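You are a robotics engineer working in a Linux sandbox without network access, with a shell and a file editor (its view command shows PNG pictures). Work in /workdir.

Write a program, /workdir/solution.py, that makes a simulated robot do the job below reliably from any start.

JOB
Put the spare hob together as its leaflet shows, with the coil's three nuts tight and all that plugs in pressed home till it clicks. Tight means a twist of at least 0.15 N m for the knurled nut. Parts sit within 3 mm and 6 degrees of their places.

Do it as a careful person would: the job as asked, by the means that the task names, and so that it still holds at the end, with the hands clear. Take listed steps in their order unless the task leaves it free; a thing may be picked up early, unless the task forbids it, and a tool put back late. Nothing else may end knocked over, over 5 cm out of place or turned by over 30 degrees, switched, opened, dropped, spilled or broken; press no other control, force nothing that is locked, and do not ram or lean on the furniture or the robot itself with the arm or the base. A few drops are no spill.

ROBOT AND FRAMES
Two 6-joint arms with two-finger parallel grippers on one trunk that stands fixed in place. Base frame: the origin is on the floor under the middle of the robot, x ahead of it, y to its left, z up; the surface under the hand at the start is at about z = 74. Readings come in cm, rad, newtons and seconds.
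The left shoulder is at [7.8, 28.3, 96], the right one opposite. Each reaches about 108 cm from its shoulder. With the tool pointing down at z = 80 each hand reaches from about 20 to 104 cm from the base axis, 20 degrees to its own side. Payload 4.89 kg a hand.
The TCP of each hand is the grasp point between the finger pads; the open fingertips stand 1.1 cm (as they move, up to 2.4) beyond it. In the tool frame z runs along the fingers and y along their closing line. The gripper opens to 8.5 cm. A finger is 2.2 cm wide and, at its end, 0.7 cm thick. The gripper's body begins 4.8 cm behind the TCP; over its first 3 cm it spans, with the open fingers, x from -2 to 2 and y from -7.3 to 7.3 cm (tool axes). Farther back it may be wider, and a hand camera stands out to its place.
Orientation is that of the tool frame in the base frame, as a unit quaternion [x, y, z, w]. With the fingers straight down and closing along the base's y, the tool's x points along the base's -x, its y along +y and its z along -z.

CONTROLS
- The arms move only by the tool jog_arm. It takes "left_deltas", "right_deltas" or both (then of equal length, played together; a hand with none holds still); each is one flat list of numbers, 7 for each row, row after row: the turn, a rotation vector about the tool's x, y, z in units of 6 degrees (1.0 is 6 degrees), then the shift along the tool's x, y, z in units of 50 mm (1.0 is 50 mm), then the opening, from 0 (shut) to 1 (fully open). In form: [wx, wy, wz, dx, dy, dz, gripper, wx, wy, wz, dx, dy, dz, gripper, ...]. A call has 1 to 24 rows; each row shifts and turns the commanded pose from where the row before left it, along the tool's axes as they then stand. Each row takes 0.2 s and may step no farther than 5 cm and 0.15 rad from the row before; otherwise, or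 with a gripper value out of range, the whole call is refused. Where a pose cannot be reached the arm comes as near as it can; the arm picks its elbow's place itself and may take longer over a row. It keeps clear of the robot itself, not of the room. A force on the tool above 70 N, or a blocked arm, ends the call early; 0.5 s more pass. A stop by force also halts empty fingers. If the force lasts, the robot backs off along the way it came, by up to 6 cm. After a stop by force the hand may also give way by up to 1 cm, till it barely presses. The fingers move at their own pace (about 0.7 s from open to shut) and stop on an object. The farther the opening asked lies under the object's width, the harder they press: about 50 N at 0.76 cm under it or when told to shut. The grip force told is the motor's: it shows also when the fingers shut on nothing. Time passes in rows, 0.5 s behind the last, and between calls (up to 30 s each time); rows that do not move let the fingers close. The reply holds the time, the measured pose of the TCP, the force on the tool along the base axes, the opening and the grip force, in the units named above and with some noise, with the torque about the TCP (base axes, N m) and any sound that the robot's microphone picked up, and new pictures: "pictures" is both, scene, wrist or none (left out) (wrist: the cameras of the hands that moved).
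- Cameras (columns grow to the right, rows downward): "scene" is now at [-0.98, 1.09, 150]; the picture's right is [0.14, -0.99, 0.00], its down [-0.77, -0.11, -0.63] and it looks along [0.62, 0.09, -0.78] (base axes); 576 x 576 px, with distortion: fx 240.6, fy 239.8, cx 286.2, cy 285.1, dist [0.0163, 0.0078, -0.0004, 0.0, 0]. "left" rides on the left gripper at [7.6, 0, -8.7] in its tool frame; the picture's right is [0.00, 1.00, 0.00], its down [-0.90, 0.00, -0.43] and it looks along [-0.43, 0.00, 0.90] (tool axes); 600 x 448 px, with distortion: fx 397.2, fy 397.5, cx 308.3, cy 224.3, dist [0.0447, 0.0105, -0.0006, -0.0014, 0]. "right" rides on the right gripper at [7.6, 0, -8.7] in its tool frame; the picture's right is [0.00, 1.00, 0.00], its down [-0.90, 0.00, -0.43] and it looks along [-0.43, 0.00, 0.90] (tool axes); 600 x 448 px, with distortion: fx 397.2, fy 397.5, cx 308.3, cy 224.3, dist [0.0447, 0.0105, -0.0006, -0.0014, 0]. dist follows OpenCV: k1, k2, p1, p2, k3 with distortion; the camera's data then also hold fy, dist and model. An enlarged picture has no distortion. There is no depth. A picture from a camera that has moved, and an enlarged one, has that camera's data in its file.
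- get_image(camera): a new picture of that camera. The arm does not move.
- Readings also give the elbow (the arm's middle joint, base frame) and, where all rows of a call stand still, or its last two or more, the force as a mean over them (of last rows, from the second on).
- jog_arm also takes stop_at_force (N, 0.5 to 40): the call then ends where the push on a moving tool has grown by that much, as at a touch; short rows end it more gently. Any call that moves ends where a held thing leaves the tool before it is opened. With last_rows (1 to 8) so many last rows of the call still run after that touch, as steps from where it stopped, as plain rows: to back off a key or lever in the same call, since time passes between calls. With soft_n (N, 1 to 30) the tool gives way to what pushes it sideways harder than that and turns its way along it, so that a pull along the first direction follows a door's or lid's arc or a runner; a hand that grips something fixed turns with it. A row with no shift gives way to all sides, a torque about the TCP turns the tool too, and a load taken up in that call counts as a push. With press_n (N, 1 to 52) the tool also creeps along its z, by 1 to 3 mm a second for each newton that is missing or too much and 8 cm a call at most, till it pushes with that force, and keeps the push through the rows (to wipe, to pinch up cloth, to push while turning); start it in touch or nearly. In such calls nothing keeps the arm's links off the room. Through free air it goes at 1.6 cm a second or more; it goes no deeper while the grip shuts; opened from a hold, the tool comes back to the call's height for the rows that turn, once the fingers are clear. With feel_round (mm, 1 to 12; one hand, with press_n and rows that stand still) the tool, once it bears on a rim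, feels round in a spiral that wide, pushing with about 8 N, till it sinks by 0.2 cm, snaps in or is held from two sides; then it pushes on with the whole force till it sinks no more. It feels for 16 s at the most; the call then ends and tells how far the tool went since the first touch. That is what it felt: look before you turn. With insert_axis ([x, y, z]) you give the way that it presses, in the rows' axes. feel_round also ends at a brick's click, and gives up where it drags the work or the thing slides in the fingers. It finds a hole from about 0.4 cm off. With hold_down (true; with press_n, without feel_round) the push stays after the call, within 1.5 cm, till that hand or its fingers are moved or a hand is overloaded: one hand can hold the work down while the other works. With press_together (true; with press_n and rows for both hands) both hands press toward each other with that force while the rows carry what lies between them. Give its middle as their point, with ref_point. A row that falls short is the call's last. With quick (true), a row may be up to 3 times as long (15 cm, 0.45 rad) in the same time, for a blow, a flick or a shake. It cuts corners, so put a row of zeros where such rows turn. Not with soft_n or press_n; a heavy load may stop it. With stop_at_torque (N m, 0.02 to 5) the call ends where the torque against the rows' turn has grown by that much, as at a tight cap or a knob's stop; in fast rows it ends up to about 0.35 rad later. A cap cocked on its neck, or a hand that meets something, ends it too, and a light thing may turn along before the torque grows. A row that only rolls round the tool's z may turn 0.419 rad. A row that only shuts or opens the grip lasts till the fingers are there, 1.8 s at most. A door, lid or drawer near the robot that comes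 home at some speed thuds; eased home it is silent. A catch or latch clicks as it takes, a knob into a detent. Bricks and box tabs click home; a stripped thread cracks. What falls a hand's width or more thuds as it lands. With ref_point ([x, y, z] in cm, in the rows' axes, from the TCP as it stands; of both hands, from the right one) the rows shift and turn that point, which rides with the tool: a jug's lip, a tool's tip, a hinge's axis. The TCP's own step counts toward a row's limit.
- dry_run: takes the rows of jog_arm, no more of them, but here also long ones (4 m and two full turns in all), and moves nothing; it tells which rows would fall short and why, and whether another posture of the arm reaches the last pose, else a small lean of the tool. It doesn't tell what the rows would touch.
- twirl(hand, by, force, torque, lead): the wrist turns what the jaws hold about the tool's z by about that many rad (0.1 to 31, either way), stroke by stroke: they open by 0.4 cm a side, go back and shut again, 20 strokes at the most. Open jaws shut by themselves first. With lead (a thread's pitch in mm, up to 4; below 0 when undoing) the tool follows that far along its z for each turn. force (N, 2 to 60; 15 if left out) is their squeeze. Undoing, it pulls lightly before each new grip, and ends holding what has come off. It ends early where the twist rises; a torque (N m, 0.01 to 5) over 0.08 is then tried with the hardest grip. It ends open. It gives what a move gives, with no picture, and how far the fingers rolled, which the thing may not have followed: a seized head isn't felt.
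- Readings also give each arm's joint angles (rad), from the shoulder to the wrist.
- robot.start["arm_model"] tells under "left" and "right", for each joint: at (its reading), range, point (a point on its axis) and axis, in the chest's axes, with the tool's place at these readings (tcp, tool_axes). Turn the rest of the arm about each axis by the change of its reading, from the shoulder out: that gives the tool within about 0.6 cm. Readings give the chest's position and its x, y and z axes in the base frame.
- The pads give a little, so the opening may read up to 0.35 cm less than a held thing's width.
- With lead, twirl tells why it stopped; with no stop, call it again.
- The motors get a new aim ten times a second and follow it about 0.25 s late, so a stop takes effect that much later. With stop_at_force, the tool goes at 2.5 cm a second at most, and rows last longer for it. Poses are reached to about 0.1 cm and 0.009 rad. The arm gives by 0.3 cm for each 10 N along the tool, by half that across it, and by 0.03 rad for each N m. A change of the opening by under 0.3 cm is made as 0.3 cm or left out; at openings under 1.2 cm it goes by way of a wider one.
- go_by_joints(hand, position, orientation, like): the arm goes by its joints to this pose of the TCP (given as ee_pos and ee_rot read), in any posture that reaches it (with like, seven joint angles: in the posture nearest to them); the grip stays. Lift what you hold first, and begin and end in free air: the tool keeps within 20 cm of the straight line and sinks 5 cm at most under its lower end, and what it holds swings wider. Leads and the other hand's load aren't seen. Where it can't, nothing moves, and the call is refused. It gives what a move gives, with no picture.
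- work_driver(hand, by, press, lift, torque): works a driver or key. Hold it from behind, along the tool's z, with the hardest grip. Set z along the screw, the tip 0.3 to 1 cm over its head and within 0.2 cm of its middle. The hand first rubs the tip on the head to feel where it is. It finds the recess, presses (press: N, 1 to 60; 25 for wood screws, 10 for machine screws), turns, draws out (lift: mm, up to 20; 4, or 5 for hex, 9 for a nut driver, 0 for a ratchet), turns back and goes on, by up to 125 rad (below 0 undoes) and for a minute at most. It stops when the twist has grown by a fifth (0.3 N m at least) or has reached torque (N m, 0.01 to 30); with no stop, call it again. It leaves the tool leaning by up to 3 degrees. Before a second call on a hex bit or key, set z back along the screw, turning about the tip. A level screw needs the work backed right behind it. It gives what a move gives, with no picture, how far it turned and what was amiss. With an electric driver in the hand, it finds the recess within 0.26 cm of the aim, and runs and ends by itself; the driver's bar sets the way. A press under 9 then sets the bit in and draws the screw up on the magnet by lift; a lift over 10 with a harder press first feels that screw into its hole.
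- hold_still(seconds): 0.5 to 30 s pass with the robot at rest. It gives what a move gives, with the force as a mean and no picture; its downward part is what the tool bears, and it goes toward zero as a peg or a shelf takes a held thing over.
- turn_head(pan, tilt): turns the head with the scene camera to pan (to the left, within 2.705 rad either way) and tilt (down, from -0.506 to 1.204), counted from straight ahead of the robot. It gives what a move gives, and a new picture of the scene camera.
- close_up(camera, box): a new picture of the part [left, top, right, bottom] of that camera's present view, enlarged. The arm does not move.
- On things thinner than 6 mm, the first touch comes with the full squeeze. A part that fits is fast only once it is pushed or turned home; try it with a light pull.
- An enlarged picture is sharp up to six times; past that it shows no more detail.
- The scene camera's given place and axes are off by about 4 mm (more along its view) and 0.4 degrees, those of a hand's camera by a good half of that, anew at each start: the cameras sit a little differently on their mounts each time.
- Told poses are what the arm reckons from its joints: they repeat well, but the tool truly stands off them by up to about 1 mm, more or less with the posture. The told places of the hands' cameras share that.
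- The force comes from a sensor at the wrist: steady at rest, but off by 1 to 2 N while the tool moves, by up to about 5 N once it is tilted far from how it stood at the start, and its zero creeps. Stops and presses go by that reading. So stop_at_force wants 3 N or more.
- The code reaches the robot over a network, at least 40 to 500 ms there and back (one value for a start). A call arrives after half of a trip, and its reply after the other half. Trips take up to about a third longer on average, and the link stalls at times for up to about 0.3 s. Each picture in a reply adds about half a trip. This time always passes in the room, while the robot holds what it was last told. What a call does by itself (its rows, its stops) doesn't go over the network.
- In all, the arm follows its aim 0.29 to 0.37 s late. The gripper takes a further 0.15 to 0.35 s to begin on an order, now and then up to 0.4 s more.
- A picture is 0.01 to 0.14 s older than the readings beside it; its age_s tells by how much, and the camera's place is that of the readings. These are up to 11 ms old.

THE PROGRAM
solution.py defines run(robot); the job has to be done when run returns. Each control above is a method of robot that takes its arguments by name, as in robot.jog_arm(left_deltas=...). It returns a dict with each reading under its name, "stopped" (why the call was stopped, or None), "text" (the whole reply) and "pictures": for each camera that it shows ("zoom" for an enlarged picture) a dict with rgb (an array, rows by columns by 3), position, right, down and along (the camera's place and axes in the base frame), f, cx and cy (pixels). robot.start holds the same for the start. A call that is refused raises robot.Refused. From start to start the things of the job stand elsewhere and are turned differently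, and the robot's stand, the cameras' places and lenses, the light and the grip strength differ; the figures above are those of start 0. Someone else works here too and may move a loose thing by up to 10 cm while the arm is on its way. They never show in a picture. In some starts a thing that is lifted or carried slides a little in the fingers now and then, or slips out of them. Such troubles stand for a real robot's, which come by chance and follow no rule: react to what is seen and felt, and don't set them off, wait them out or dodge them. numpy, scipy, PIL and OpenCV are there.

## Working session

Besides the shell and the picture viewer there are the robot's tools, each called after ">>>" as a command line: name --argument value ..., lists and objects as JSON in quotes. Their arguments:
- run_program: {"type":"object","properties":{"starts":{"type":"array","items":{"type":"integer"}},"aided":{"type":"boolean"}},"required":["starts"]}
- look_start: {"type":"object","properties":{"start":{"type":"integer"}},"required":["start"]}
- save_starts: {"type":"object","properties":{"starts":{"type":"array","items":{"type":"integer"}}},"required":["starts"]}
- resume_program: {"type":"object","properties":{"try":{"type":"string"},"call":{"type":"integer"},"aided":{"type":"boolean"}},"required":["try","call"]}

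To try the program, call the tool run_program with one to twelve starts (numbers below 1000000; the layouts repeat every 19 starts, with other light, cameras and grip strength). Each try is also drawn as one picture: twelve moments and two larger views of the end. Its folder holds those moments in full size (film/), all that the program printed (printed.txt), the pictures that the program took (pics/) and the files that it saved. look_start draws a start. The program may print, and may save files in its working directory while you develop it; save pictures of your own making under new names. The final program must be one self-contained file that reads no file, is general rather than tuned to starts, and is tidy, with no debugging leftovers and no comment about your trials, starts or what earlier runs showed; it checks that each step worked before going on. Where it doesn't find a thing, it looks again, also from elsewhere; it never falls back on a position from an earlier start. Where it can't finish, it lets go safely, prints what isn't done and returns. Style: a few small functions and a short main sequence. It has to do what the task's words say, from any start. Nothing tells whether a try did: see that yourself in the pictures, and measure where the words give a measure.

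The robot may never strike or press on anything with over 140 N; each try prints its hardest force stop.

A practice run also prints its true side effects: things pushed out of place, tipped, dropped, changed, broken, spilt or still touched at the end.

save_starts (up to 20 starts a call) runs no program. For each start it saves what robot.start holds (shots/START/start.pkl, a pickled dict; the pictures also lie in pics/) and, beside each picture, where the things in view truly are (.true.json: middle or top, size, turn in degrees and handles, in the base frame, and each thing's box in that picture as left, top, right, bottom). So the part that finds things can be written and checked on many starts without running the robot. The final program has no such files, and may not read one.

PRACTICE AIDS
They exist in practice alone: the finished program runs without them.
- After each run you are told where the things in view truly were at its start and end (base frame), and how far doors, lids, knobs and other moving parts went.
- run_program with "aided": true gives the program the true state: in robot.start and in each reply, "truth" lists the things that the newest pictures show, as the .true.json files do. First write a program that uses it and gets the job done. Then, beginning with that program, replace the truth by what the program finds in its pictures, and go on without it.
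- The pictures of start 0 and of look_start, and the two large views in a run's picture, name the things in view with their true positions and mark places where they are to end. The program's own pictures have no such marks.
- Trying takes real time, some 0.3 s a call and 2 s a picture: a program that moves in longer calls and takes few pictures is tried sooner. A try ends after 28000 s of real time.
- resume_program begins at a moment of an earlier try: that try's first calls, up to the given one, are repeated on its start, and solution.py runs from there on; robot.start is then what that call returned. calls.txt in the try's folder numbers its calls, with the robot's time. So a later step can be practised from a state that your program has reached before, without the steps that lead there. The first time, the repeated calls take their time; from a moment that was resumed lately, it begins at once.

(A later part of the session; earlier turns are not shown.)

```bash
cd /workdir; cat src/30_hand.py src/35_kinds.py
```

```text
# ---------------------------------------------------------------- the arms

WIDE = 8.5
DOWN = turn(Y * 180)
CAMERA = shift(7.6, 0, -8.7) @ turn(Y * -25.6) @ turn(Z * 90)


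def fingertip(gap):
    """How far the fingertips stand beyond the TCP."""
    return np.sqrt(5.75 ** 2 - (gap / 2 - 0.567) ** 2) - 3.3


def fingers(gap):
    """Pads, their backing and the knuckles, in the tool's axes."""
    tip = fingertip(gap)
    return [box(0, side * (gap / 2 + out), tip - far, tip - near, length, width) for side in (-1, 1)
            for out, far, near, length, width in ((0.35, 3.8, 0, 2.2, 0.7), (1.0, 4, 0.6, 1.4, 0.7),
                                                  (1.5, 7, 4, 2.8, 3.0))]


@functools.lru_cache(None)
def hand_points(width, play, margin):
    """Points round a hand whose fingers move between a width and so much play a side, with a margin."""
    tip, out, wide = fingertip(width), play + margin, 2 * margin + 0.8
    pads = [box(0, side * (width + out + thick) / 2, tip - far, tip - near, length + 2 * margin, out + thick)
            for side in (-1, 1) for thick, far, near, length in ((0.7, 3.8, 0, 2.2), (1.35, 4.3, 0.6, 1.4))]
    spans = np.linspace(width + 2 * out + 6, max(13.2, width + 6) + wide, 5)
    levels = np.linspace(tip - 4.2, -7, 5)
    body = [*(box(0, 0, level - 1.3, level, 2.7 + wide, span) for level, span in zip(levels, spans)),
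            box(0, 0, -9, -4.5, 4 + wide, 8), rod(0, 0, -20, -8, 7.5 + wide),
            box(8.2, 0, -11.9, -7.8, 3.4 + wide, 2.8 + wide), box(-4.2, 0, -12.5, -7.7, 2.4 + wide, 4 + wide)]
    return np.vstack([skin(pads, 0.45), skin(body, 1.3)])


def finger_edges(gap):
    tip, edges = fingertip(gap), []
    for side in (-1, 1):
        for x, ends in ((1.092, [(0.652, 0.46), (0.652, 3.5)]), (1.092, [(0.146, 1.1), (0.146, 3.5)]),
                        (1.092, [(0.1, 0.36), (0.55, 0.36)]), (1.092, [(0.2, 3.768), (0.55, 3.768)]),
                        (-1.092, [(-0.009, 0.8), (-0.009, 3.4)])):
            edges.append(segment(*(np.array([x, side * (gap / 2 + out), tip - back]) for out, back in ends), 0.07))
    return Shape(marks=edges)


def posture(sign, pose):
    """The three wrist joints' places and the last joint's roll for a tool pose; None where it is out of reach."""
    shoulder = np.array([6, 42 * sign, 96])
    last = pose[:3, 3] - 24.18 * pose[:3, 2]
    out = last - shoulder
    if norm(out[:2]) < 25:
        return None
    heading = np.arctan2(out[1], out[0]) + sign * np.arcsin(13.4 / norm(out[:2]))
    across = np.array([-np.sin(heading), np.cos(heading), 0])
    link = np.array([-pose[2, 2] * across[1], pose[2, 2] * across[0], pose[0, 2] * across[1] - pose[1, 2] * across[0]])
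    link /= norm(link)
    middle = last - 10.03 * link
    first = middle + 12.7 * sign * across
    if not 22 < norm(first - shoulder) < 81.2:
        return None
    return np.array([first, middle, last]), np.degrees(np.arctan2(link @ pose[:3, 1], -link @ pose[:3, 0]))


def eyeing(point, distance, yaw, slant):
    """The tool pose whose camera looks at a point, heading along yaw and slanting so far from straight down."""
    return flat(*point, yaw) @ turn(Y * (180 - slant)) @ turn(Z * 90) @ shift(z=-distance) @ inv(CAMERA)


class Hand:
    """One arm with its gripper and its camera."""

    def __init__(self, robot, side, sign):
        self.robot, self.side, self.sign = robot, side, sign
        self.reply, self.opening = robot.start, WIDE
        self.lens = robot.start["pictures"][side]
        camera = shift(*self.lens["position"])
        camera[:3, :3] = Rotation.from_matrix(np.transpose([self.lens[way] for way in ("right", "down", "along")])).as_matrix()
        self.mount = inv(self.pose) @ camera
        self.clicked = False

    def reading(self, name):
        return self.reply[f"{self.side}_{name}"]

    @property
    def gap(self):
        return self.reading("finger_gap")

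    @property
    def pose(self):
        pose = shift(*self.reading("ee_pos"))
        pose[:3, :3] = Rotation.from_quat(self.reading("ee_rot")).as_matrix()
        return pose

    def give(self):
        """How far the arm has to be aimed past a touch for each newton of a push straight down.

        It is twice as soft along the tool as across it.
        """
        way = -Z - self.pose[2, 2] * self.pose[:3, 2]
        return -0.05 * way / way[2]

    def order(self, control, **arguments):
        self.reply = getattr(self.robot, control)(**arguments)
        self.clicked |= bool(re.search("heard:.*(snap|click)", self.reply["text"]))
        if "left the tool" in str(self.reply["stopped"]):
            raise Slip(f"something slipped out of the {self.side} hand")
        return self.reply["stopped"]

    def jog(self, poses, **options):
        """Run through these poses, one to a row. Returns why it stopped early, if it did."""
        steps = [inv(before) @ after for before, after in zip([self.pose] + poses, poses)]
        rows = np.array([[*turn_of(step) / 6, *step[:3, 3] / 5, self.opening / WIDE] for step in steps])
        for first in range(0, len(rows), 24):
            deltas = {f"{self.side}_deltas": rows[first:first + 24].ravel().tolist()}
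            if self.order("jog_arm", pictures="none", **deltas, **options):
                return self.reply["stopped"]
        return None

    def way(self, start, end, stride):
        """Poses on a straight line, rolling the way round that the last joint allows."""
        postures = [posture(self.sign, pose) for pose in (start, end)]
        roll, end_roll = [found[1] for found in postures] if all(postures) else (0, 0)
        swing = turn_of(turn(Z * roll) @ inv(start) @ end @ turn(Z * -end_roll))
        offset = end[:3, 3] - start[:3, 3]
        count = int(max(norm(offset) / stride, (norm(swing) + abs(end_roll - roll)) / min(8, 3 * stride))) + 1
        return [shift(*share * offset) @ start @ turn(Z * -roll) @ turn(share * swing)
                @ turn(Z * (roll + share * (end_roll - roll))) for share in np.arange(1, count + 1) / count]

    def move(self, *targets, stride=4.0, **options):
        poses = []
        for start, end in zip((self.pose,) + targets, targets):
            poses += poses[-1:] + self.way(start, end, stride)
        return self.jog(poses, **options)

    def settle(self, target):
        """Come as near to a pose as the arm can be aimed."""
        for _ in range(3):
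            if abs(target[:3, 3] - self.pose[:3, 3]).max() < 0.06 and norm(turn_of(inv(self.pose) @ target)) < 0.35:
                return
            self.move(target, stride=1.0)

    def grip(self, opening):
        self.opening = float(np.clip(opening, 0, WIDE))
        self.jog([self.pose] * 2)

    def look(self, points=None):
        """A picture of the hand's camera, enlarged to these points."""
        size = np.array(self.lens["rgb"].shape[1::-1])
        low, high = np.zeros(2), size
        if points is not None:
            local = apply(inv(self.pose @ self.mount), points)
            pixels = [self.lens["cx"], self.lens["cy"]] + self.lens["f"] * local[:, :2] / np.maximum(local[:, 2:], 1)
            low = np.clip(pixels.min(0) - 15, 0, size - 100)
            high = np.clip(pixels.max(0) + 15, low + 100, size)
        picture = self.robot.close_up(camera=self.side, box=[int(edge) for edge in (*low, *high)])["pictures"]["zoom"]
        return View(picture, self.pose @ self.mount, [(self.pose, fingers(self.gap))])

    def calibrate(self):
        """Find how the camera really sits on the hand, from where it sees the fingers."""
        steps = []
        for opening in (4, 6, WIDE):
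            self.grip(opening)
            edges = finger_edges(self.gap)
            view = self.look(apply(self.pose, edges.edges[:, :3])).within(self.pose)
            view.screens = []
            seen, _ = search([view], edges, [shift(z=z) for z in np.arange(-0.8, 0.81, 0.1)], 0.8, 0.04)[0]
            seen, score = fit([view], edges, seen, np.array([0.3, 0.3, 0.3, 0.6, 0.6, 0.6]), (0.08, 0.06, 0.05, 0.04))
            if score > 0.75:
                error = inv(view.pose) @ inv(seen) @ view.pose
                steps.append([*error[:3, 3], *turn_of(error)])
        if steps:
            self.mount = self.mount @ nudged(np.eye(4), np.mean(steps, 0))
        return bool(steps)


# ---------------------------------------------------------------- the hob's parts

def plug(length, width, height, spacing):
    """A block with two pin holes in its underside."""
    return Shape([box(0, 0, 0, height, length, width)], [circle(side * spacing / 2, 0, 0, 0.35) for side in (-1, 1)])


def lug(x, y):
    """The edges of one of the coil's arms, which has its hole at x, y."""
    hole, out = np.array([x, y, 0.43]), np.array([x, y, 0]) / np.hypot(x, y)
    across = np.cross(Z, out)
    sides = [segment(hole + side * across + (6.3 - np.hypot(x, y)) * out, hole + side * across + 0.4 * out, 0.2)
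             for side in (-1, 1)]
    return np.vstack([circle(*hole, 0.7, 0.06), *sides])


UPRIGHT = np.eye(4)


class Kind:
    """A sort of part. Its axes stand in the middle of its underside, with x along its length.

    tint: its brightness, red over green and green over blue, as logarithms against the table's.
    colours: those of the patches that give it away in a picture, and size: how wide such a patch is.
    period: the turn about z after which it looks the same (0 for a round part).
    tips: the turns, from upright, in which it may lie after a fall. It may be laid out in the first few, too (laid).
    rough: a simpler shape to begin a search with.
    """

    def __init__(self, name, shape, tint, colours=(), size=(0, 0), period=0, tips=(X * 90,), laid=0, rough=None):
        self.name, self.shape, self.tint, self.colours, self.size = name, shape, tint, colours, size
        self.period, self.tips, self.laid, self.rough = period, tips, laid, rough or shape

    def rests(self, count=None):
        """Its poses on the level 0: upright, and tipped in so many ways."""
        return [shift(z=-self.bottom(pose)) @ pose for pose in (UPRIGHT, *map(turn, self.tips[:count]))]

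    def bottom(self, pose):
        return apply(pose, np.vstack(self.shape.hulls))[:, 2].min()

    def matches(self, tint, leeway=1.0):
        return (abs(tint - self.tint) < leeway * np.array([0.9, 0.42, 0.65])).all()


POSTS = [(8.3, 0), (-3.8, 7.5), (-3.8, -7.5)]
SOCKETS = [(-0.6, -6, 1.845, 3.243), (2.9, -6, 1.845, 3.243), (0, 0, 1.447, 2.842), (4, 0, 1.838, 2.217),
           (-4.59, 0, 1.73, 4.54)]
FRAMES = [(-10.19, 0, 2.15, 10.34), (0, 6, 3.36, 3.36), (7.19, -5.6, 2.943, 6.134), (5.8, 6.2, 5.155, 5.155), *SOCKETS]
PINS = [*((x, y + side * apart / 2, 0.7, 0.24) for side in (-1, 1)
          for x, y, apart in ((0, 0, 1.4), (4, 0, 1.0), (-0.6, -6, 1.8), (2.9, -6, 1.8), (-10.19, 0, 8))),
        (0, 6, 1.7, 0.9), (3.8, 8.2, 1.4, 0.4), (7.8, 4.2, 1.4, 0.4), (7.19, -3.2, 1.0, 0.4), (7.19, -8, 1.0, 0.4)]
BOARD = 1.1
OVER_TIPS, PLUG_TIPS = (X * 90, X * 180), (X * 90, Y * 90, X * 180)

BASE = Kind("base", Shape(
    [rod(x, y, BOARD, BOARD + 4.25, 0.6) for x, y in POSTS],
    [rectangle(-1.6, 0, 0.5, 23.8, 20, 0.5), rectangle(-1.6, 0, BOARD + 0.76, 22.5, 18.8, 0.5)],
    [rectangle(x, y, BOARD, length, width) for x, y, length, width in FRAMES],
    [box(-1.6, 0, 0, 0.9, 23.8, 20), box(-1.6, 0, 0, BOARD, 22.5, 18.8),
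     *(rod(x, y, BOARD, BOARD + height, diameter) for x, y, height, diameter in PINS),
     *(box(-4.59, side * 1.475, BOARD, BOARD + 1.56, 1.33, 1.14) for side in (-1, 1)),
     *(box(-1.6 + side * 11.11, 0, 0, BOARD + 0.76, 0.28, 18.8) for side in (-1, 1)),
     *(box(-1.6, side * 9.26, 0, BOARD + 0.76, 22.5, 0.28) for side in (-1, 1))], 0.3), (-1.0, -0.7, 0.5), period=360)
CHOKE = Kind("choke", Shape(
    [rod(0, 0, 0.3, 1.15, 3.0)], [circle(0, 0, 1.4, 2.55), circle(0, 0, 1.4, 1.5)], plain=[rod(0, 0, 0, 1.39, 2.5)]),
    (-1.1, 0.7, 0.9), ["warm"], (2.3, 4.5))
SINK = Kind("heat sink", Shape(
    [box(0, 0, 0, 0.5, 6, 2.8), *(box(0, y, 0.5, 2.4, 3.5, 0.17) for y in np.linspace(-1.315, 1.315, 6))],
    [circle(side * 2.4, 0, 0.5, 0.5) for side in (-1, 1)], pitch=0.2),
    (-0.2, 0, 0), ["pale", "dark"], (4, 9), 180, OVER_TIPS,
    rough=Shape([box(0, 0, 0, 0.5, 6, 2.8), box(0, 0, 0.5, 2.4, 3.5, 2.8)], pitch=0.2))
FAN = Kind("fan", Shape(
    [box(0, 0, 0, 1.5, 5, 5)], [circle(0, 0, 1.5, 4.4), circle(0, 0, 1.5, 1.8),
                                *(circle(x, y, 1.5, 0.5) for x in (-2, 2) for y in (-2, 2))]),
    (-1.3, 0.05, 0), ["dark"], (4.5, 9), 90)
FILTER = Kind("filter", plug(2.6, 1.2, 1.7, 1.4), (-0.5, 0.2, 1.7), ["warm"], (2, 4.5), 180, PLUG_TIPS, 1)
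RELAY = Kind("relay", plug(2.0, 1.6, 1.8, 1.0), (-0.6, -0.5, -0.7), ["blue"], (1.5, 4.5), 180, PLUG_TIPS)
CAPACITOR = Kind("capacitor", plug(3.0, 1.6, 2.2, 1.8), (-1.4, 0.1, 0), ["dark"], (2.5, 5.5), 180, PLUG_TIPS, 1)
CONTROL = Kind("control board", Shape(
    [box(0, 0, 0, 1.2, 10, 1.8), box(0, 0, 1.2, 1.4, 12.4, 3.15), box(-3, 0, 1.4, 4.8, 3.55, 1.95),
     box(4, 0, 1.4, 2.77, 1.6, 1.6), rod(4, 0, 2.77, 6.8, 0.55)], pitch=0.2),
    (-0.7, -0.1, 0.2), ["dark", "pale"], (3, 16), 360, (X * 100, X * -100), 2)
FUSE = Kind("fuse", Shape([lying_rod(0, 0.32, 3.2, 0.64)], [ends_of(lying_rod(0, 0.32, 2.14, 0.64), 0.08)], pitch=0.08),
            (-0.2, 0, 0), ["pale"], (2.5, 5), 180, ())
CRADLE = Kind("fuse in its cradle", Shape(
    [box(0, 0, -0.88, -0.68, 4.4, 1.8), lying_rod(0, 0.32, 3.2, 0.64),
     *(box(x, y, -0.68, 0.32, 0.6, 0.53) for x in (-1.2, 1.2) for y in (-0.635, 0.635))],
    plain=[box(x, 0, -0.68, 0, 0.6, 1.78) for x in (-1.2, 1.2)]), (-0.1, 0, 0), ["pale"], (2.5, 7), 180)
SPACER = Kind("spacer", Shape([rod(0, 0, 0, 2.8, 1.6)], [circle(0, 0, z, 0.73) for z in (0, 2.8)]),
              (0, 0, 0), ["pale"], (1.2, 5))
COIL = Kind("coil", Shape(
    [rod(0, 0, 1.15, 1.65, 0.55)],
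    [circle(0, 0, 1.15, 2.2, 0.15), circle(0, 0, 1.11, 5.95, 0.3), circle(0, 0, 1.11, 12.17, 0.4),
     *(lug(x - 0.8, y) for x, y in POSTS)],
    plain=[rod(0, 0, 0, 1.1, 12.15), *(rod(x - 0.8, y, 0, 0.42, 2.0) for x, y in POSTS)]),
    (-1.3, 0.8, 0.9), period=360, tips=())
NUT = Kind("nut", Shape(
    [rod(0, 0, 0.45, 1.33, 2.14)], [circle(0, 0, 1.4, 0.64, 0.06)], plain=[rod(0, 0, 0, 1.39, 1.3)]),
    (-0.9, 0.45, 1.3), ["warm"], (1.5, 3.5), 0, OVER_TIPS)
RED_CAP = Kind("red cap", Shape([rod(0, 0, 0, 1.12, 1.68)]), (-0.8, 1.2, 0.25), ["warm"], (1.2, 3), 0, OVER_TIPS)
COVER = Kind("cover", Shape(
    [box(10.9, 0, 5.9, 7.4, 2, 20)],
    [rectangle(0, 0, 5.9, 23.8, 20, 0.5), segment(np.array([-6.18, -10, 5.9]), np.array([-6.18, 10, 5.9]), 0.5),
     circle(-8.6, -4, 5.9, 1.1, 0.2), rectangle(-8.6, 3, 5.9, 1.8, 3.2, 0.3),
     *(circle(1.9, 0, 5.9, diameter, 0.5) for diameter in (13.6, 14.4, 5.5, 6.0)),
     *(rectangle(10.9, y, 7.4, 1.2, 0.4, 0.6) for y in range(-8, 9))],
    plain=[box(0, 0, 0, 5.9, 23.8, 20)], pitch=0.5), (-1.3, 0.2, 0.1), period=360, tips=())
KNOB = Kind("knob", Shape([rod(0, 0, 0, 1.8, 3.14)]), (-1.3, 0.1, 0), ["dark"], (2.5, 5.5), 0, OVER_TIPS)

SMALL = [CHOKE, SINK, FAN, FILTER, RELAY, CAPACITOR, CONTROL, CRADLE, FUSE, SPACER, NUT, RED_CAP, KNOB]
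LARGE = [BASE, COVER, COIL]
# Parts that only the holes in their undersides tell up from down: how far apart these are, and how wide.
HOLES = {FILTER: (1.4, 0.35), RELAY: (1.0, 0.35), CAPACITOR: (1.8, 0.35), RED_CAP: (0, 0.55), KNOB: (0, 0.55)}


# A hold: the pose of the fingertips in a part's axes, the width between them and the most that it is good for.
DRAG, CARRY, SEAT = range(3)
ROUND, ACROSS, ALONG = range(0, 360, 30), (0, 180), (90, 270)
TIPPED = (-90, -60, -50, -45, -40, 40, 45, 50, 60, 90)


def holds(point, width, yaws, pitches=(0,), use=SEAT):
    return [(flat(*point, yaw) @ DOWN @ turn(Y * pitch), width, use) for yaw in yaws for pitch in pitches]


def slanted(point, width, yaws, pitches=(15, 30), use=CARRY, past=0.5):
    """Holds with the pads' lowest corners just past a point."""
    return [(flat(*point, yaw) @ DOWN @ shift(past * side) @ turn(Y * -pitch * side) @ shift(-1.1 * side), width, use)
            for yaw in yaws for pitch in pitches for side in (-1, 1)]


def any_side(point, *widths, past=0.4):
    """Holds that close along x, y or z, where that has a width, with the fingers coming from any side."""
    return [(shift(*point) @ closing @ turn(Y * pitch) @ turn(Z * roll) @ shift(z=past), width, CARRY)
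            for closing, width in zip((turn(Z * 90), UPRIGHT, turn(X * 90)), widths) if width
            for pitch in range(0, 360, 15) for roll in ACROSS]


def round_holds(level, low, width, height):
    return (holds((0, 0, level), width, ROUND) + slanted((0, 0, low), width, ROUND, (15, 30, 45))
            + any_side((0, 0, height / 2), width, 0, height))


def plug_holds(length, width, height):
    return (holds((0, 0, height - 1.2), width, ACROSS) + holds((0, 0, height - 1.2), length, ALONG)
            + any_side((0, 0, height / 2), length, width, height))


def ridge_holds():
    """Holds on the cover's ridge. Off its middle, or leaning over the glass, they only serve to drag it."""
    found = holds((10.9, 0, 6.05), 2.0, ALONG) + slanted((10.9, 0, 5.98), 2.0, ALONG, (10, 20, 30), SEAT, 1.0)
    for y, lean, yaw in itertools.product((0, -7, 7), (0, 9, 17, 25), ALONG):
        sine = np.sin(np.radians(lean))
        found.append((shift(10.95, y, 5.95 + 2 * sine) @ turn(Y * -lean) @ turn(Z * yaw) @ DOWN, 2 + 0.8 * sine, DRAG))
    return found


HOLDS = {
    BASE: [hold for y in (0, -4, 4) for hold in holds((-12.71, y, BOARD + 0.2), 0.28, ALONG, use=DRAG)],
    CHOKE: round_holds(0.3, 0.2, 3.0, 1.4),
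    SINK: holds((0, 0, 1.0), 2.8, ACROSS) + any_side((0, 0, 1.1), 0, 2.8, 2.4) + any_side((0, 0, 0.4), 6.0),
    FAN: [hold for z in (0.45, 0.85) for hold in holds((0, 0, z), 5.0, ACROSS + ALONG)] + any_side((0, 0, 0.75), 5, 5),
    FILTER: plug_holds(2.6, 1.2, 1.7),
    RELAY: plug_holds(2.0, 1.6, 1.8),
    CAPACITOR: plug_holds(3.0, 1.6, 2.2),
    CONTROL: holds((-3, 0, 2.8), 1.95, ACROSS) + holds((-3, 0, 3.0), 3.55, ALONG, (-100, -80, *TIPPED, 80, 100), CARRY)
    + holds((-3, 0, 4.8), 3.55, ALONG, (-140, -130, -120, 120, 130, 140), CARRY)
    + holds((-3, 0, 3.0), 1.95, ACROSS, (-45, -30, -15, 15, 30, 45), CARRY) + any_side((-3, 0, 2.4), 0, 0, 4.8),
    FUSE: [hold for hold in slanted((0, 0, -0.08), 0.64, ACROSS, (30,), SEAT, 0.3) if hold[0][2, 0] > 0]
    + slanted((0, 0, 0.05), 0.64, ACROSS, (0, 15, 30, 45)) + slanted((0, 0, 0.05), 3.2, ALONG, (30, 45), past=0.1),
    SPACER: round_holds(1.3, 1.0, 1.6, 2.8),
    COIL: holds((0, 0, 0.6), 2.2, ROUND) + slanted((0, 0, 0.53), 2.2, ROUND, (8, 15, 25, 35), past=0.3),
    NUT: round_holds(0.85, 0.3, 2.14, 1.4),
    RED_CAP: round_holds(0.3, 0.2, 1.68, 1.12),
    COVER: ridge_holds(),
    KNOB: round_holds(0.4, 0.2, 3.14, 1.8),
}
HOLDS[CRADLE] = [hold for hold in HOLDS[FUSE] if hold[1] < 1]


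def off_middle(kind):
    """Further holds, for a part that is hemmed in: with the pads moved sideways as far as they still have it."""
    moved = [(tips @ shift(way), width, CARRY) for tips, width, _ in HOLDS[kind] for way in (-0.65, 0.65, -1.5, 1.5)]
    return [hold for hold in moved if kind not in LARGE
            and abs(apply(inv(hold[0]), kind.shape.middle)[0]) < (1.6 if kind is FUSE else 0.7)]


HOOKS = [flat(12.3 + 0.8 * np.tan(np.radians(pitch)), 0, 6.5) @ turn(Y * (180 - pitch)) @ shift(-1.1) @ turn(Z * roll)
         for pitch in (30, 40) for roll in ACROSS]

# The parts that plug in, and where a fingertip may press on each.
CLICKING = {FILTER: (0, 0, 1.7), RELAY: (0, 0, 1.8), CAPACITOR: (0, 0, 2.2), CONTROL: (1, 0, 1.4), FUSE: (0, 0, 0.64),
            RED_CAP: (0, 0, 1.12), KNOB: (0, 0, 1.8)}

# The leaflet: each part's x, y, height and turn on the circuit board, in the order of the steps.
STEPS = [(CHOKE, 0, 6, 0, 0), (SINK, 7.19, -5.6, 0, 90), (FAN, 5.8, 6.2, 0, 0),
         (FILTER, 0, 0, 0, 90), (RELAY, 4, 0, 0, 90), (CAPACITOR, -0.6, -6, 0, 90), (CAPACITOR, 2.9, -6, 0, 90),
         (CONTROL, -10.19, 0, 0, -90), (FUSE, -4.59, 0, 1.09, 90),
         *((SPACER, x, y, 0, 0) for x, y in POSTS), (COIL, 0.8, 0, 2.8, 0), *((NUT, x, y, 3.22, 0) for x, y in POSTS),
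         (RED_CAP, 0.8, 0, 3.95, 0), (COVER, -1.6, 0, -0.2, 0), (KNOB, -10.19, -4, 5.35, 0)]
```

```bash
cd /workdir; cat src/40_room.py
```

```text
# ---------------------------------------------------------------- the table and what lies on it

CELL = 0.2
SURE = 0.75
CORNER = np.array([0.0, -80.0])
CELLS = np.moveaxis(np.mgrid[:650, :900], 0, -1) * CELL + CORNER


def disc(radius):
    return cv2.getStructuringElement(cv2.MORPH_ELLIPSE, (2 * round(radius) + 1,) * 2)


def cells_of(points):
    i, j = np.round((points[..., :2] - CORNER) / CELL).astype(int).T
    return np.clip(i, 0, len(CELLS) - 1), np.clip(j, 0, len(CELLS[0]) - 1)


def distances(mask):
    """For each cell of a mask, how far (cm) it is from the nearest cell outside it."""
    return CELL * cv2.distanceTransform(np.uint8(mask), cv2.DIST_L2, 5)


def paint(image, points, value):
    """Fill the outline round some points, given as column and row."""
    cv2.fillConvexPoly(image, cv2.convexHull(np.round(points * 8).astype(np.int32)), value, shift=3)


def colour_masks(view):
    """Where a picture shows the bare table, the tints against it, and where things of each colour are."""
    slope = np.sqrt(sum(part ** 2 for part in np.gradient(view.tones(1.4), axis=(0, 1))).sum(2))
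    smooth = cv2.morphologyEx(np.uint8(slope < 0.04), cv2.MORPH_OPEN, np.ones((5, 5)))

    def brightest(mask):
        labels = cv2.connectedComponents(np.uint8(mask), connectivity=4)[1]
        return labels == 1 + np.bincount(labels.ravel(), (view.rgb.min(2) ** 2).ravel(), 2)[1:].argmax()

    logs = np.log((cv2.GaussianBlur(view.rgb, (0, 0), 1.2) + 2) / (np.median(view.rgb[brightest(smooth)], 0) + 2))
    light, warmth = logs.mean(2), logs[..., 0] - logs[..., 2]
    hue = norm(logs - light[..., None], axis=2)
    plain = (smooth > 0) & (hue < 0.11) & (light > -0.6)
    return brightest(plain), np.dstack([light, -np.diff(logs)]), {
        "blue": warmth < -0.5, "warm": warmth > 0.5, "dark": (light < -0.5) & (hue < 0.25), "pale": ~plain}


def patches(view, mask, tints, level):
    """The middle, the width (cm) and the tint of each patch of a mask."""
    mask = cv2.morphologyEx(np.uint8(mask), cv2.MORPH_OPEN, np.ones((3, 3)))
    for outline in cv2.findContours(mask, cv2.RETR_LIST, cv2.CHAIN_APPROX_SIMPLE)[0]:
        pixel, radius = cv2.minEnclosingCircle(outline)
        if cv2.contourArea(outline, True) < -20:
            middle = view.ground(pixel, level + 0.9)
            inside = cv2.drawContours(np.zeros_like(mask), [outline], 0, 1, cv2.FILLED) & mask
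            yield middle, 2 * radius / view.scale(middle), np.median(tints[inside > 0], 0)


def silhouette(view, hulls, margin):
    """Where a picture shows some solids, with a margin (cm) round them."""
    mask = np.zeros(view.rgb.shape[:2], np.uint8)
    for hull in hulls:
        paint(mask, np.clip(view.project(hull), -3000, 3000), 1)
    return cv2.dilate(mask, disc(min(margin * view.scale(hulls[0][0]), 30))) > 0


def locate(views, kind, rests, point, radius):
    """The pose in which a part of this kind, lying near a point in one of these ways, best fits some pictures."""
    shape, best = kind.shape, (shift(*point), 0.0)
    step = max(0.1, shape.radius / 30, radius / 40)
    for rest in rests:
        upright = rest[2, 2] > 0.99
        yaws = np.arange(0, (kind.period if upright else 360) or 1, min(15, 100 * step / shape.radius))
        centred = shift(*-apply(rest, shape.middle)[:2]) @ rest
        pose, score = search(views, shape, [flat(*point[:2], 0, yaw) @ centred for yaw in yaws], radius, step)[0]
        if shape.radius > 8 and score > 0.25:
            middle = apply(pose, shape.middle)
            yaws = yaw_of(pose) + np.add.outer([0, 90, 120, 180, 240, 270], np.arange(-3, 3.1)).ravel()
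            pose, score = search(views, shape, [flat(*middle[:2], 0, yaw) @ centred for yaw in yaws], 2.0, 0.15)[0]
        if score > 0.4:
            best = max(best, fit(views, shape, pose), key=score_of)
    return best


def wrong_way_up(view, kind, pose):
    """Whether the end of a part that a picture shows has holes where it should have none, or the reverse."""
    (spacing, hole), height = HOLES[kind], 2 * kind.shape.middle[2]
    eye = apply(inv(pose), view.eye)
    tones, end = view.tones(max(0.8, 0.025 * view.scale(pose[:3, 3]))).mean(2), height * (eye[2] > height / 2)
    rings = [[np.median(sample(tones, view.project(apply(pose, circle(side * spacing / 2, 0, end, size)[None, :, :3]))))
              for size in (1.85 * hole, hole / 2)] for side in (-1, 1)]
    darker = np.mean([outer - inner for outer, inner in rings])
    log("holes", kind.name, end, darker, eye)
    return abs(eye[2] - end) > 0.15 * norm(eye) and (darker > 0.12) == (end > 0)


def attitudes(kind, carried):
    """How a dropped part may be turned: a large one much as it was carried, a small one in any way."""
    if kind in LARGE:
        return [turn(vector) @ turn(Z * yaw_of(carried)) for vector in itertools.product(range(-18, 19, 6), repeat=3)]
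    most = {NUT: 180, SINK: 180, CONTROL: 120, FUSE: 30}.get(kind, 90)
    return [turn(Z * yaw) @ turn(X * tilt) @ turn(Z * roll) for tilt in range(0, most + 1, 15)
            for yaw in np.linspace(0, 360, max(1, round(24 * np.sin(np.radians(tilt)))), endpoint=False)
            for roll in range(0, kind.period or 1, 15)]


def levelled(kind, pose):
    """The same pose of a round part, turned about its axis so that the line across it is level."""
    if kind is FUSE:
        return pose @ shift(*kind.shape.middle) @ turn(X * -np.degrees(np.arctan2(*pose[2, 1:3]))) @ shift(*-kind.shape.middle)
    return pose if kind.period else pose @ turn(Z * -np.degrees(np.arctan2(*pose[2, :2])))


class Thing:
    def __init__(self, kind, pose, score=1.0):
        self.kind, self.pose, self.score = kind, pose, score
        self.seat = None

    @property
    def middle(self):
        return apply(self.pose, self.kind.shape.middle)

    @property
    def credit(self):
        return self.score + 0.05 * np.log(self.kind.shape.radius)

    def settle(self, seat):
        """Count it as part of the hob from now on, with this pose in the base's axes."""
        self.seat, self.score = seat, 1.0

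    def hulls(self):
        """Points round each of its solids."""
        return [apply(self.pose, hull) for hull in self.kind.shape.hulls]

    def covers(self, point):
        """Whether its outline, seen from above, takes in a point."""
        outline = cv2.convexHull(np.float32(np.vstack(self.hulls())[:, :2]))
        return cv2.pointPolygonTest(outline, tuple(point[:2]), False) > 0

    def sits_in(self, pose):
        """Whether it lies in a pose, as far as that can be told for such a part."""
        tipped = norm(np.cross(self.pose[:3, 2], pose[:3, 2])) > 0.08 or self.pose[2, 2] < 0
        turned = self.kind.period and abs(wrapped(yaw_of(self.pose) - yaw_of(pose), self.kind.period)) > 4
        return norm(self.middle - apply(pose, self.kind.shape.middle)) < 0.3 and not tipped and not turned

    def weigh(self, view, tints):
        """Lower its score for what is hidden of it in a picture, and to nothing if the colour there is wrong."""
        share = view.shows(apply(self.pose, self.kind.shape.edges[:, :3])).mean()
        shown = tints[silhouette(view, self.hulls(), 0) & ~np.isnan(tints[..., 0])]
        self.score *= min(1, 0.55 + 0.6 * share) if len(shown) and self.kind.matches(np.median(shown, 0)) else 0
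        return self


class Room:
    """The table as far as it has been seen, the wall to its left and the things found on it."""

    def __init__(self):
        self.level, self.wall, self.front = 74.0, 55.0, 30.0
        self.bare = np.zeros(CELLS.shape[:2], bool)
        self.known = self.bare.copy()
        self.things, self.missed, self.shunned, self.dropped = [], [], [], {}
        self.counts = {kind: 1 for kind in SMALL + LARGE} | {CAPACITOR: 2, SPACER: 3, NUT: 3, FUSE: 0}

    def on_table(self, view, mask):
        """A mask of a picture, laid out on the table's cells."""
        points = np.dstack([CELLS, np.full(self.bare.shape, self.level)])
        pixels = view.project(points)
        inside = ((pixels >= 0) & (pixels <= view.size - 1)).all(2) & (norm(points - view.eye, axis=2) < 70)
        return inside & (sample(np.float32(mask), pixels) > 0.5)

    def note(self, view, bare):
        """Add the bare table that a picture shows."""
        self.bare |= self.on_table(view, bare)
        rows, columns = self.bare.sum(1), np.flatnonzero(self.bare.sum(0) > 25)
        if len(columns):
            self.front = CELLS[np.argmax(rows[6:] - rows[:-6]) + 3, 0, 0]
            runs = np.split(columns, np.flatnonzero(np.diff(columns) > 1) + 1)
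            self.wall = CELLS[0, runs[np.argmax([run[0] < 600 and run[-1] for run in runs])][-1], 1] + 0.3

    def near_table(self, point):
        i, j = cells_of(point)
        return self.front + 1 < point[0] and point[1] < self.wall and self.bare[i - 20:i + 20, j - 20:j + 20].any()

    def inspect(self, hand, closely=True):
        """Take a picture from where the hand is, and add the things in it that are not known yet.

        Looking closely, it also finds a pale thing that lies in the shadow of a known one.
        """
        view = hand.look()
        bare, tints, colours = colour_masks(view)
        hidden = silhouette(view, [apply(hand.pose, hull) for hull in Shape(fingers(hand.gap)).hulls], 0.15)
        tints[hidden] = np.nan
        self.note(view, bare)
        self.things = [thing for thing in self.things if thing.seat is not None or not view.shows(thing.middle[None])[0]
                       or bare[silhouette(view, thing.hulls(), 0)].mean() < 0.7]
        for kind in filter(self.lacks, LARGE):
            point = view.ground(view.size * [0.5, 0.4], self.level + kind.shape.middle[2])
            self.add(Thing(kind, *locate([view], kind, [shift(z=self.level)], point, 20)).weigh(view, tints))
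        for thing in self.things if closely else ():
            if thing.score > SURE and view.shows(np.vstack(thing.hulls())).any():
                colours["pale"] &= ~silhouette(view, thing.hulls(), 0.7)
        for colour, mask in colours.items():
            for middle, width, tint in patches(view, mask & ~hidden, tints, self.level):
                kinds = [kind for kind in filter(self.lacks, SMALL) if colour in kind.colours
                         and kind.size[0] < width < kind.size[1] and kind.matches(tint, 1.3)]
                if kinds and self.near_table(middle) and not self.explains(view, middle):
                    self.add(max((thing.weigh(view, tints) for thing in self.guesses(hand, kinds, middle)),
                                 key=lambda thing: thing.credit))
        for thing in filter(lambda thing: thing.score > 0.68, self.things):
            self.known |= self.on_table(view, silhouette(view, thing.hulls(), 1.0))

    def lacks(self, kind, least=SURE):
        return sum(thing.kind is kind and thing.score > least for thing in self.things) < self.counts[kind]

    def explains(self, view, point):
        column, row = np.clip(view.project(point), 0, view.size - 1).astype(int)
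        return any(thing.score > SURE and norm(thing.middle[:2] - point[:2]) < thing.kind.shape.radius + 8
                   and silhouette(view, thing.hulls(), 0.4)[row, column] for thing in self.things)

    def guesses(self, hand, kinds, middle):
        """Enlarge a patch and fit each of these kinds to it."""
        for large in {kind is CONTROL for kind in kinds}:
            group = [kind for kind in kinds if (kind is CONTROL) == large]
            reach = max(kind.shape.radius for kind in group) + 1 + 2 * large
            view = hand.look(middle + reach * np.vstack([np.eye(3), -np.eye(3)]) * [1, 1, 0.3])
            for kind in group:
                rests = [shift(z=self.level) @ rest for rest in kind.rests(None if kind in self.dropped else kind.laid)]
                yield Thing(kind, *locate([view], kind, rests, middle, 4.5 if large else 1.3))

    def phantom(self, thing):
        """Whether such a thing has been sought in this place in vain, time and again."""
        return sum(other.kind is thing.kind and other.seat is None and norm(other.middle - thing.middle) < 1
                   for other in self.missed) >= 3

    def add(self, thing):
        """Take a thing in, unless one that fits better is in its place."""
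        if thing.score > 0.6 and not self.phantom(thing):
            rivals = [other for other in self.things if other.covers(thing.middle) or thing.covers(other.middle)
                      or other.kind is thing.kind in LARGE]
            if all(thing.credit > other.credit for other in rivals):
                self.things = [other for other in self.things if other not in rivals] + [thing]

    def screens(self, point, without=()):
        """The solids that may hide something near a point."""
        return [(thing.pose, thing.kind.shape.solids) for thing in self.things if thing not in without
                and thing.kind not in (BASE, CRADLE) and norm(thing.middle - point) < 18]

    def hob(self):
        """The base with all that has been put on it, as one kind of thing."""
        parts = sorted((thing for thing in self.things if thing.seat is not None), key=lambda thing: thing.kind is not BASE)
        return Kind("hob", Group([(thing.seat, thing.kind.shape) for thing in parts]), None, period=360)

    def novelties(self, views, base):
        """The places on the circuit board where these pictures show something that is neither board nor a known part."""
        x, y = np.mgrid[-12.4:9.3:0.1, -8.9:9:0.1]
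        points, odd = apply(base.pose, np.dstack([x, y, 0 * x + BOARD + 0.05])), 0
        sockets = np.any([(abs(x - u) < length / 2) & (abs(y - v) < width / 2) for u, v, length, width in SOCKETS], 0)
        for view in views:
            tints = sample(np.float32(colour_masks(view)[1]), view.project(points))
            view.screens += [(thing.pose, thing.kind.shape.solids) for thing in self.things]
            shown = cv2.erode(np.uint8(view.shows(points.reshape(-1, 3)).reshape(x.shape) & ~sockets), disc(2))
            odd = odd + cv2.morphologyEx(shown & (tints[..., 1] > -0.25), cv2.MORPH_OPEN, disc(2))
        odd = cv2.GaussianBlur(np.float32(odd), (0, 0), 7, borderType=cv2.BORDER_CONSTANT)
        peaks = (odd == cv2.dilate(odd, disc(25))) & (odd > 0.35 * len(views))
        log("novel", [(*p[:2].round(1).tolist(), round(float(o), 2)) for p, o in zip(points[peaks], odd[peaks])])
        return points[peaks][np.argsort(-odd[peaks])[:3]]

    def leads(self, views, kind, carried, point, reach):
        """The poses of a dropped part near a point, borne by other things, that these pictures support best."""
        shape, heights, found, leads = kind.rough, np.float32(self.heights()), [], []
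        turns = [attitude @ shift(*-shape.middle) for attitude in attitudes(kind, carried)]
        top = min(heights[norm(CELLS - point[:2], axis=2) < reach + shape.radius].max(), self.level + 6)
        for z in np.arange(self.level + 1.8, top + shape.middle[2] + 1.2, 2.1):
            found += search(views, shape, [shift(*point[:2], z) @ pose for pose in turns], reach,
                            np.clip(shape.radius / 15, 0.12, 0.3), np.arange(-0.9, 1, 0.3))
        under, beside = cv2.erode(heights, disc(1)), cv2.dilate(heights, disc(3))

        def possible(pose):
            points = apply(pose, shape.skin)
            borne = (points[:, 2] < beside[cells_of(points)] + 0.6).any()
            return borne and (kind is COVER or (points[:, 2] < under[cells_of(points)] - 0.5).mean() < 0.12)

        for pose, _ in sorted(found, key=score_of, reverse=True):
            if sum(norm(apply(other - pose, shape.middle)) < 1 for other in leads) < 12 and possible(pose):
                leads.append(pose)
        return filter(possible, (fit(views, shape, lead, ANY_WAY)[0] for lead in leads[:30]))

    def spot(self, views, kind, carried, point, reach):
        """The best fits of a part that fell on the base near a point. Lying flat on the board is the likeliest."""
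        fits = [fit(views, kind.shape, lead, ANY_WAY, (0.12, 0.07, 0.05))
                for lead in self.leads(views, kind, carried, point, reach)]
        if kind not in LARGE:
            pose, score = locate(views, kind, [shift(z=self.level + BOARD) @ rest for rest in kind.rests()], point, reach)
            fits.append((pose, 1.1 * score))
        log("spotted", [(round(float(s), 2), *apply(p, kind.shape.middle).round(1).tolist(), round(p[2, 2], 1).item()) for p, s in fits[-1:] + sorted(fits, key=score_of, reverse=True)[:6:2]])
        things = [Thing(kind, levelled(kind, pose), score) for pose, score in fits if score > 0.5]
        return [thing for thing in things if not self.phantom(thing)
                and all(norm(other.middle - thing.middle) > 0.9 for other in self.things if other.seat is not None)]

    def heights(self, without=()):
        """How high things stand on each cell. Whatever is not known is taken to be the higher the wider it is."""
        free = cv2.morphologyEx(np.uint8(self.bare | self.known), cv2.MORPH_CLOSE, disc(4))
        free = cv2.morphologyEx(free, cv2.MORPH_OPEN, disc(7)) | (CELLS[..., 0] < self.front + 2)
        clutter = (1 - free) * np.minimum(1.5 + 2 * distances(1 - free), 30) + 200 * (CELLS[..., 1] > self.wall)
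        tops = np.zeros_like(clutter, np.float32)
        hulls = [hull for thing in self.things if thing not in without for hull in thing.hulls()]
        for hull in sorted(hulls, key=lambda points: points[:, 2].max()):
            paint(tops, (hull[:, 1::-1] - CORNER[::-1]) / CELL, hull[:, 2].max() - self.level)
        return self.level + np.maximum(tops, clutter)
```

```bash
cd /workdir; cat src/50_plan.py
```

```text
# ---------------------------------------------------------------- planning

BALL = np.array([way for way in itertools.product((-1, 0, 1), repeat=3) if any(way)], float)
BALL /= norm(BALL, axis=1)[:, None]
PARKS = {1: flat(34, 38, 108) @ DOWN, -1: flat(34, -45, 108) @ DOWN}
LEEWAYS = [(0.6, 0.5), (0.35, 0.15), (0.25, 0), (0.15, -0.1)]


def above(heights, points):
    return (points[:, 2] > heights[cells_of(points)]).all()


def clear(heights, hand, tool, points, spare=1.2):
    """Whether the arm reaches a tool pose with its wrist and these points (in the tool's axes) in free air."""
    arm = posture(hand.sign, tool)
    if not arm:
        return False
    apart = norm((np.vstack([arm[0], tool[:3, 3]]) - PARKS[-hand.sign][:3, 3])[:, :2], axis=1).min()
    wrist = (arm[0][:, None] + (6.3 + spare) * BALL).reshape(-1, 3)
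    return abs(arm[1]) < 169 and apart > 20 + 4 * spare and above(heights, wrist) and above(heights, apply(tool, points))


def hover(tool):
    """From where a hand looks at a thing before it takes it."""
    return shift(z=2) @ tool @ shift(z=-3)


def dragged_through(start, end):
    """Poses of a thing that slides over the table."""
    step = np.r_[end[:3, 3] - start[:3, 3], turn_of(end @ inv(start))]
    count = int(max(norm(step[:3]) / 0.6, norm(step[3:]) / 2.5)) + 1
    return [nudged(start, step * share) for share in np.arange(1, count + 1) / count]


Move = collections.namedtuple("Move", "hand thing grip width play target use")


class Planner:
    """Finds how to bring one thing to a goal: in one move, or by way of free spots on the table."""

    def __init__(self, room, hands, thing, without=()):
        self.room, self.hands, self.thing = room, hands, thing
        self.heights = room.heights([thing, *without])
        self.taken = (self.heights > room.level + 0.1) | (CELLS[..., 0] < room.front + 4)
        self.space = distances(~self.taken)
        self.tried = {}

    def fits(self, hand, tool, width, leeway):
        key = (hand.sign, tool.tobytes(), width, leeway)
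        if key not in self.tried:
            arm = posture(hand.sign, shift(z=5) @ tool)
            self.tried[key] = bool(arm and abs(arm[1]) < 160 and not any(alike(tool, other) for other in self.room.shunned)
                                   and clear(self.heights, hand, tool, hand_points(width, *leeway), 0.4 + 1.6 * leeway[1]))
        return self.tried[key]

    def on_base(self, pose):
        return self.thing.kind is not CRADLE and self.thing.kind.bottom(pose) > self.room.level + 0.5

    def grips(self, start, end, least):
        """Tool poses in the thing's axes, with the fingertips off the table in both poses; the plainest first."""
        kind, found = self.thing.kind, []
        floors = ((start, kind.bottom(start)), (end, self.room.level))
        for tips, width, use in HOLDS[kind] + (off_middle(kind) if self.on_base(start) else []):
            if use >= least and max(pose[2] @ tips[:, 2] for pose in (start, end)) < -0.47:
                for pose, floor in floors:
                    lowest = apply(pose @ tips, CUBE * [1.1, width / 2 + 0.8, 0])[:, 2].min()
                    tips = inv(pose) @ shift(z=max(0, floor + 0.17 - lowest)) @ pose @ tips
                tilt = max(tilt_of(pose @ tips) for pose in (start, end))
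                cost = round(tilt) + (40, 5, 0)[use] + abs(yaw_of(start @ tips)) / 100
                found.append((cost, tips @ shift(z=-fingertip(width)), width, use))
        return [entry[1:] for entry in sorted(found, key=lambda entry: entry[0])]

    def moves(self, start, targets, seating):
        """Single moves from a pose to any of some targets, which all rest in the same way."""
        grips = self.grips(start, targets[0], SEAT if seating else DRAG)
        for leeway, hand, (grip, width, use) in itertools.product(LEEWAYS[:3 + self.on_base(start)], self.hands, grips):
            if not all(self.fits(hand, tool, width, leeway) for tool in (start @ grip, hover(start @ grip))):
                continue
            for target in sorted(targets, key=lambda pose: abs(yaw_of(pose @ grip))) if seating else targets:
                if self.fits(hand, target @ grip, width, leeway) and (use > DRAG or all(
                        self.has_room(pose, 0) and self.fits(hand, pose @ grip, width, leeway)
                        for pose in dragged_through(start, target))):
                    yield Move(hand, self.thing, grip, width, leeway[0], target, SEAT if seating else min(use, CARRY))

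    def hooked(self):
        """A short pull on the cover, with the open fingers behind its ridge."""
        start = self.thing.pose
        for hand, tips, side in itertools.product(self.hands, HOOKS, (0, -0.8, 0.8)):
            grip, target = tips @ shift(z=-fingertip(WIDE)), start @ shift(-2.4, side)
            if self.has_room(target, 0) and self.fits(hand, start @ grip, WIDE, (0, 0.15)):
                return Move(hand, self.thing, grip, WIDE, 0, target, DRAG)
        return None

    def has_room(self, pose, margin):
        return (self.space[cells_of(apply(pose, self.thing.kind.shape.skin))] > margin).all()

    def spots(self, rest, avoid=None):
        """Poses on free parts of the table: near where it is for the cover, before the robot for a smaller thing."""
        shape, large = self.thing.kind.shape, self.thing.kind is COVER
        points, space = CELLS[::10, ::10].reshape(-1, 2), self.space[::10, ::10].ravel()
        near = self.thing.middle[:2] if large else [max(self.room.front + 14, 50), 8]
        cost = norm(points - near, axis=1) - (0.5 if large else 3) * np.minimum(space, shape.radius + 9)
        centred, chosen, poses = shift(*-apply(rest, shape.middle)[:2], self.room.level) @ rest, [], []
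        for index in np.argsort(cost):
            point = points[index]
            if space[index] > 0.7 * shape.radius and (large or all(norm(point - other) > 10 for other in chosen)):
                turned = [flat(*point, 0, yaw) @ centred for yaw in range(0, 360, 15 if large else 45)]
                turned = [pose for pose in turned if self.has_room(pose, 1.0) and (avoid is None or norm(
                    (apply(pose, shape.skin) - avoid.middle)[:, :2], axis=1).min() > avoid.kind.shape.radius + 7)]
                poses += sorted(turned, key=lambda pose: norm(turn_of(pose @ inv(self.thing.pose))))
                chosen += [point] * bool(turned)
                if len(chosen) == (20 if large else 3):
                    break
        return poses

    def route(self, goals, seating):
        """The first of the fewest moves that bring the thing to one of the goals, or None."""
        kind, start = self.thing.kind, self.thing.pose
        rests = [] if kind in (BASE, CRADLE) else [UPRIGHT] if start[2, 2] > 0.7 else kind.rests()
        stages, known = [self.spots(rest) for rest in rests], {}

        def first_move(pose, depth):
            if (id(pose), depth) not in known:
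                moves = self.moves(pose, goals, seating) if depth == 0 else (
                    move for spots in stages[:depth ** 2] if spots for move in self.moves(pose, spots, False)
                    if first_move(move.target, depth - 1))
                known[id(pose), depth] = next(moves, None)
            return known[id(pose), depth]

        return next(filter(None, (first_move(start, depth) for depth in range(4) if goals)), None)


def plan(room, hands, thing, goals, seating, waiting=()):
    """The next move toward a goal. It may be one that takes a neighbour out of the way."""
    outline = cKDTree(apply(thing.pose, thing.kind.shape.skin)[:, :2])
    loose = sorted((other for other in room.things if other.seat is None and other not in (thing, *waiting)
                    and other.kind not in (BASE, CRADLE)),
                   key=lambda other: outline.query(apply(other.pose, other.kind.shape.skin)[:, :2])[0].min())
    for count in range(min(len(loose), 4) + 1):
        planner = Planner(room, hands, thing, loose[:count])
        move = planner.route(goals, seating) or thing.kind is COVER and planner.hooked()
        if move and count:
            spots = Planner(room, hands, loose[count - 1]).spots(UPRIGHT, thing)
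            return plan(room, hands, loose[count - 1], spots, False, (thing, *waiting))
        if move:
            return move
    raise Trouble(f"the hands cannot get the {thing.kind.name} to its place")


def seats(base, step):
    """The poses in which a step's part may go onto the base."""
    kind, x, y, height, yaw = step
    return [base @ flat(x, y, BOARD + height, yaw + more) for more in range(0, 360, kind.period or 30)]


def beyond_reach(base):
    """How much nearer the base has to come for the left hand to hold the cover over it."""
    x, y, _ = apply(base, [9.3, 0, 0])
    return x - 6 - np.sqrt(89.3 ** 2 - (y - 42) ** 2)


def nearer(base, cover):
    """A pose within reach for a base that stands too far off, with room beside it to turn the cover."""
    gap = np.vstack(cover.hulls())[:, 1].min() - np.vstack(base.hulls())[:, 1].max()
    aside = shift(y=np.clip(gap - 5.5, -3, 0)) @ base.pose
    return [shift(-beyond_reach(aside) - 0.3) @ aside]
```

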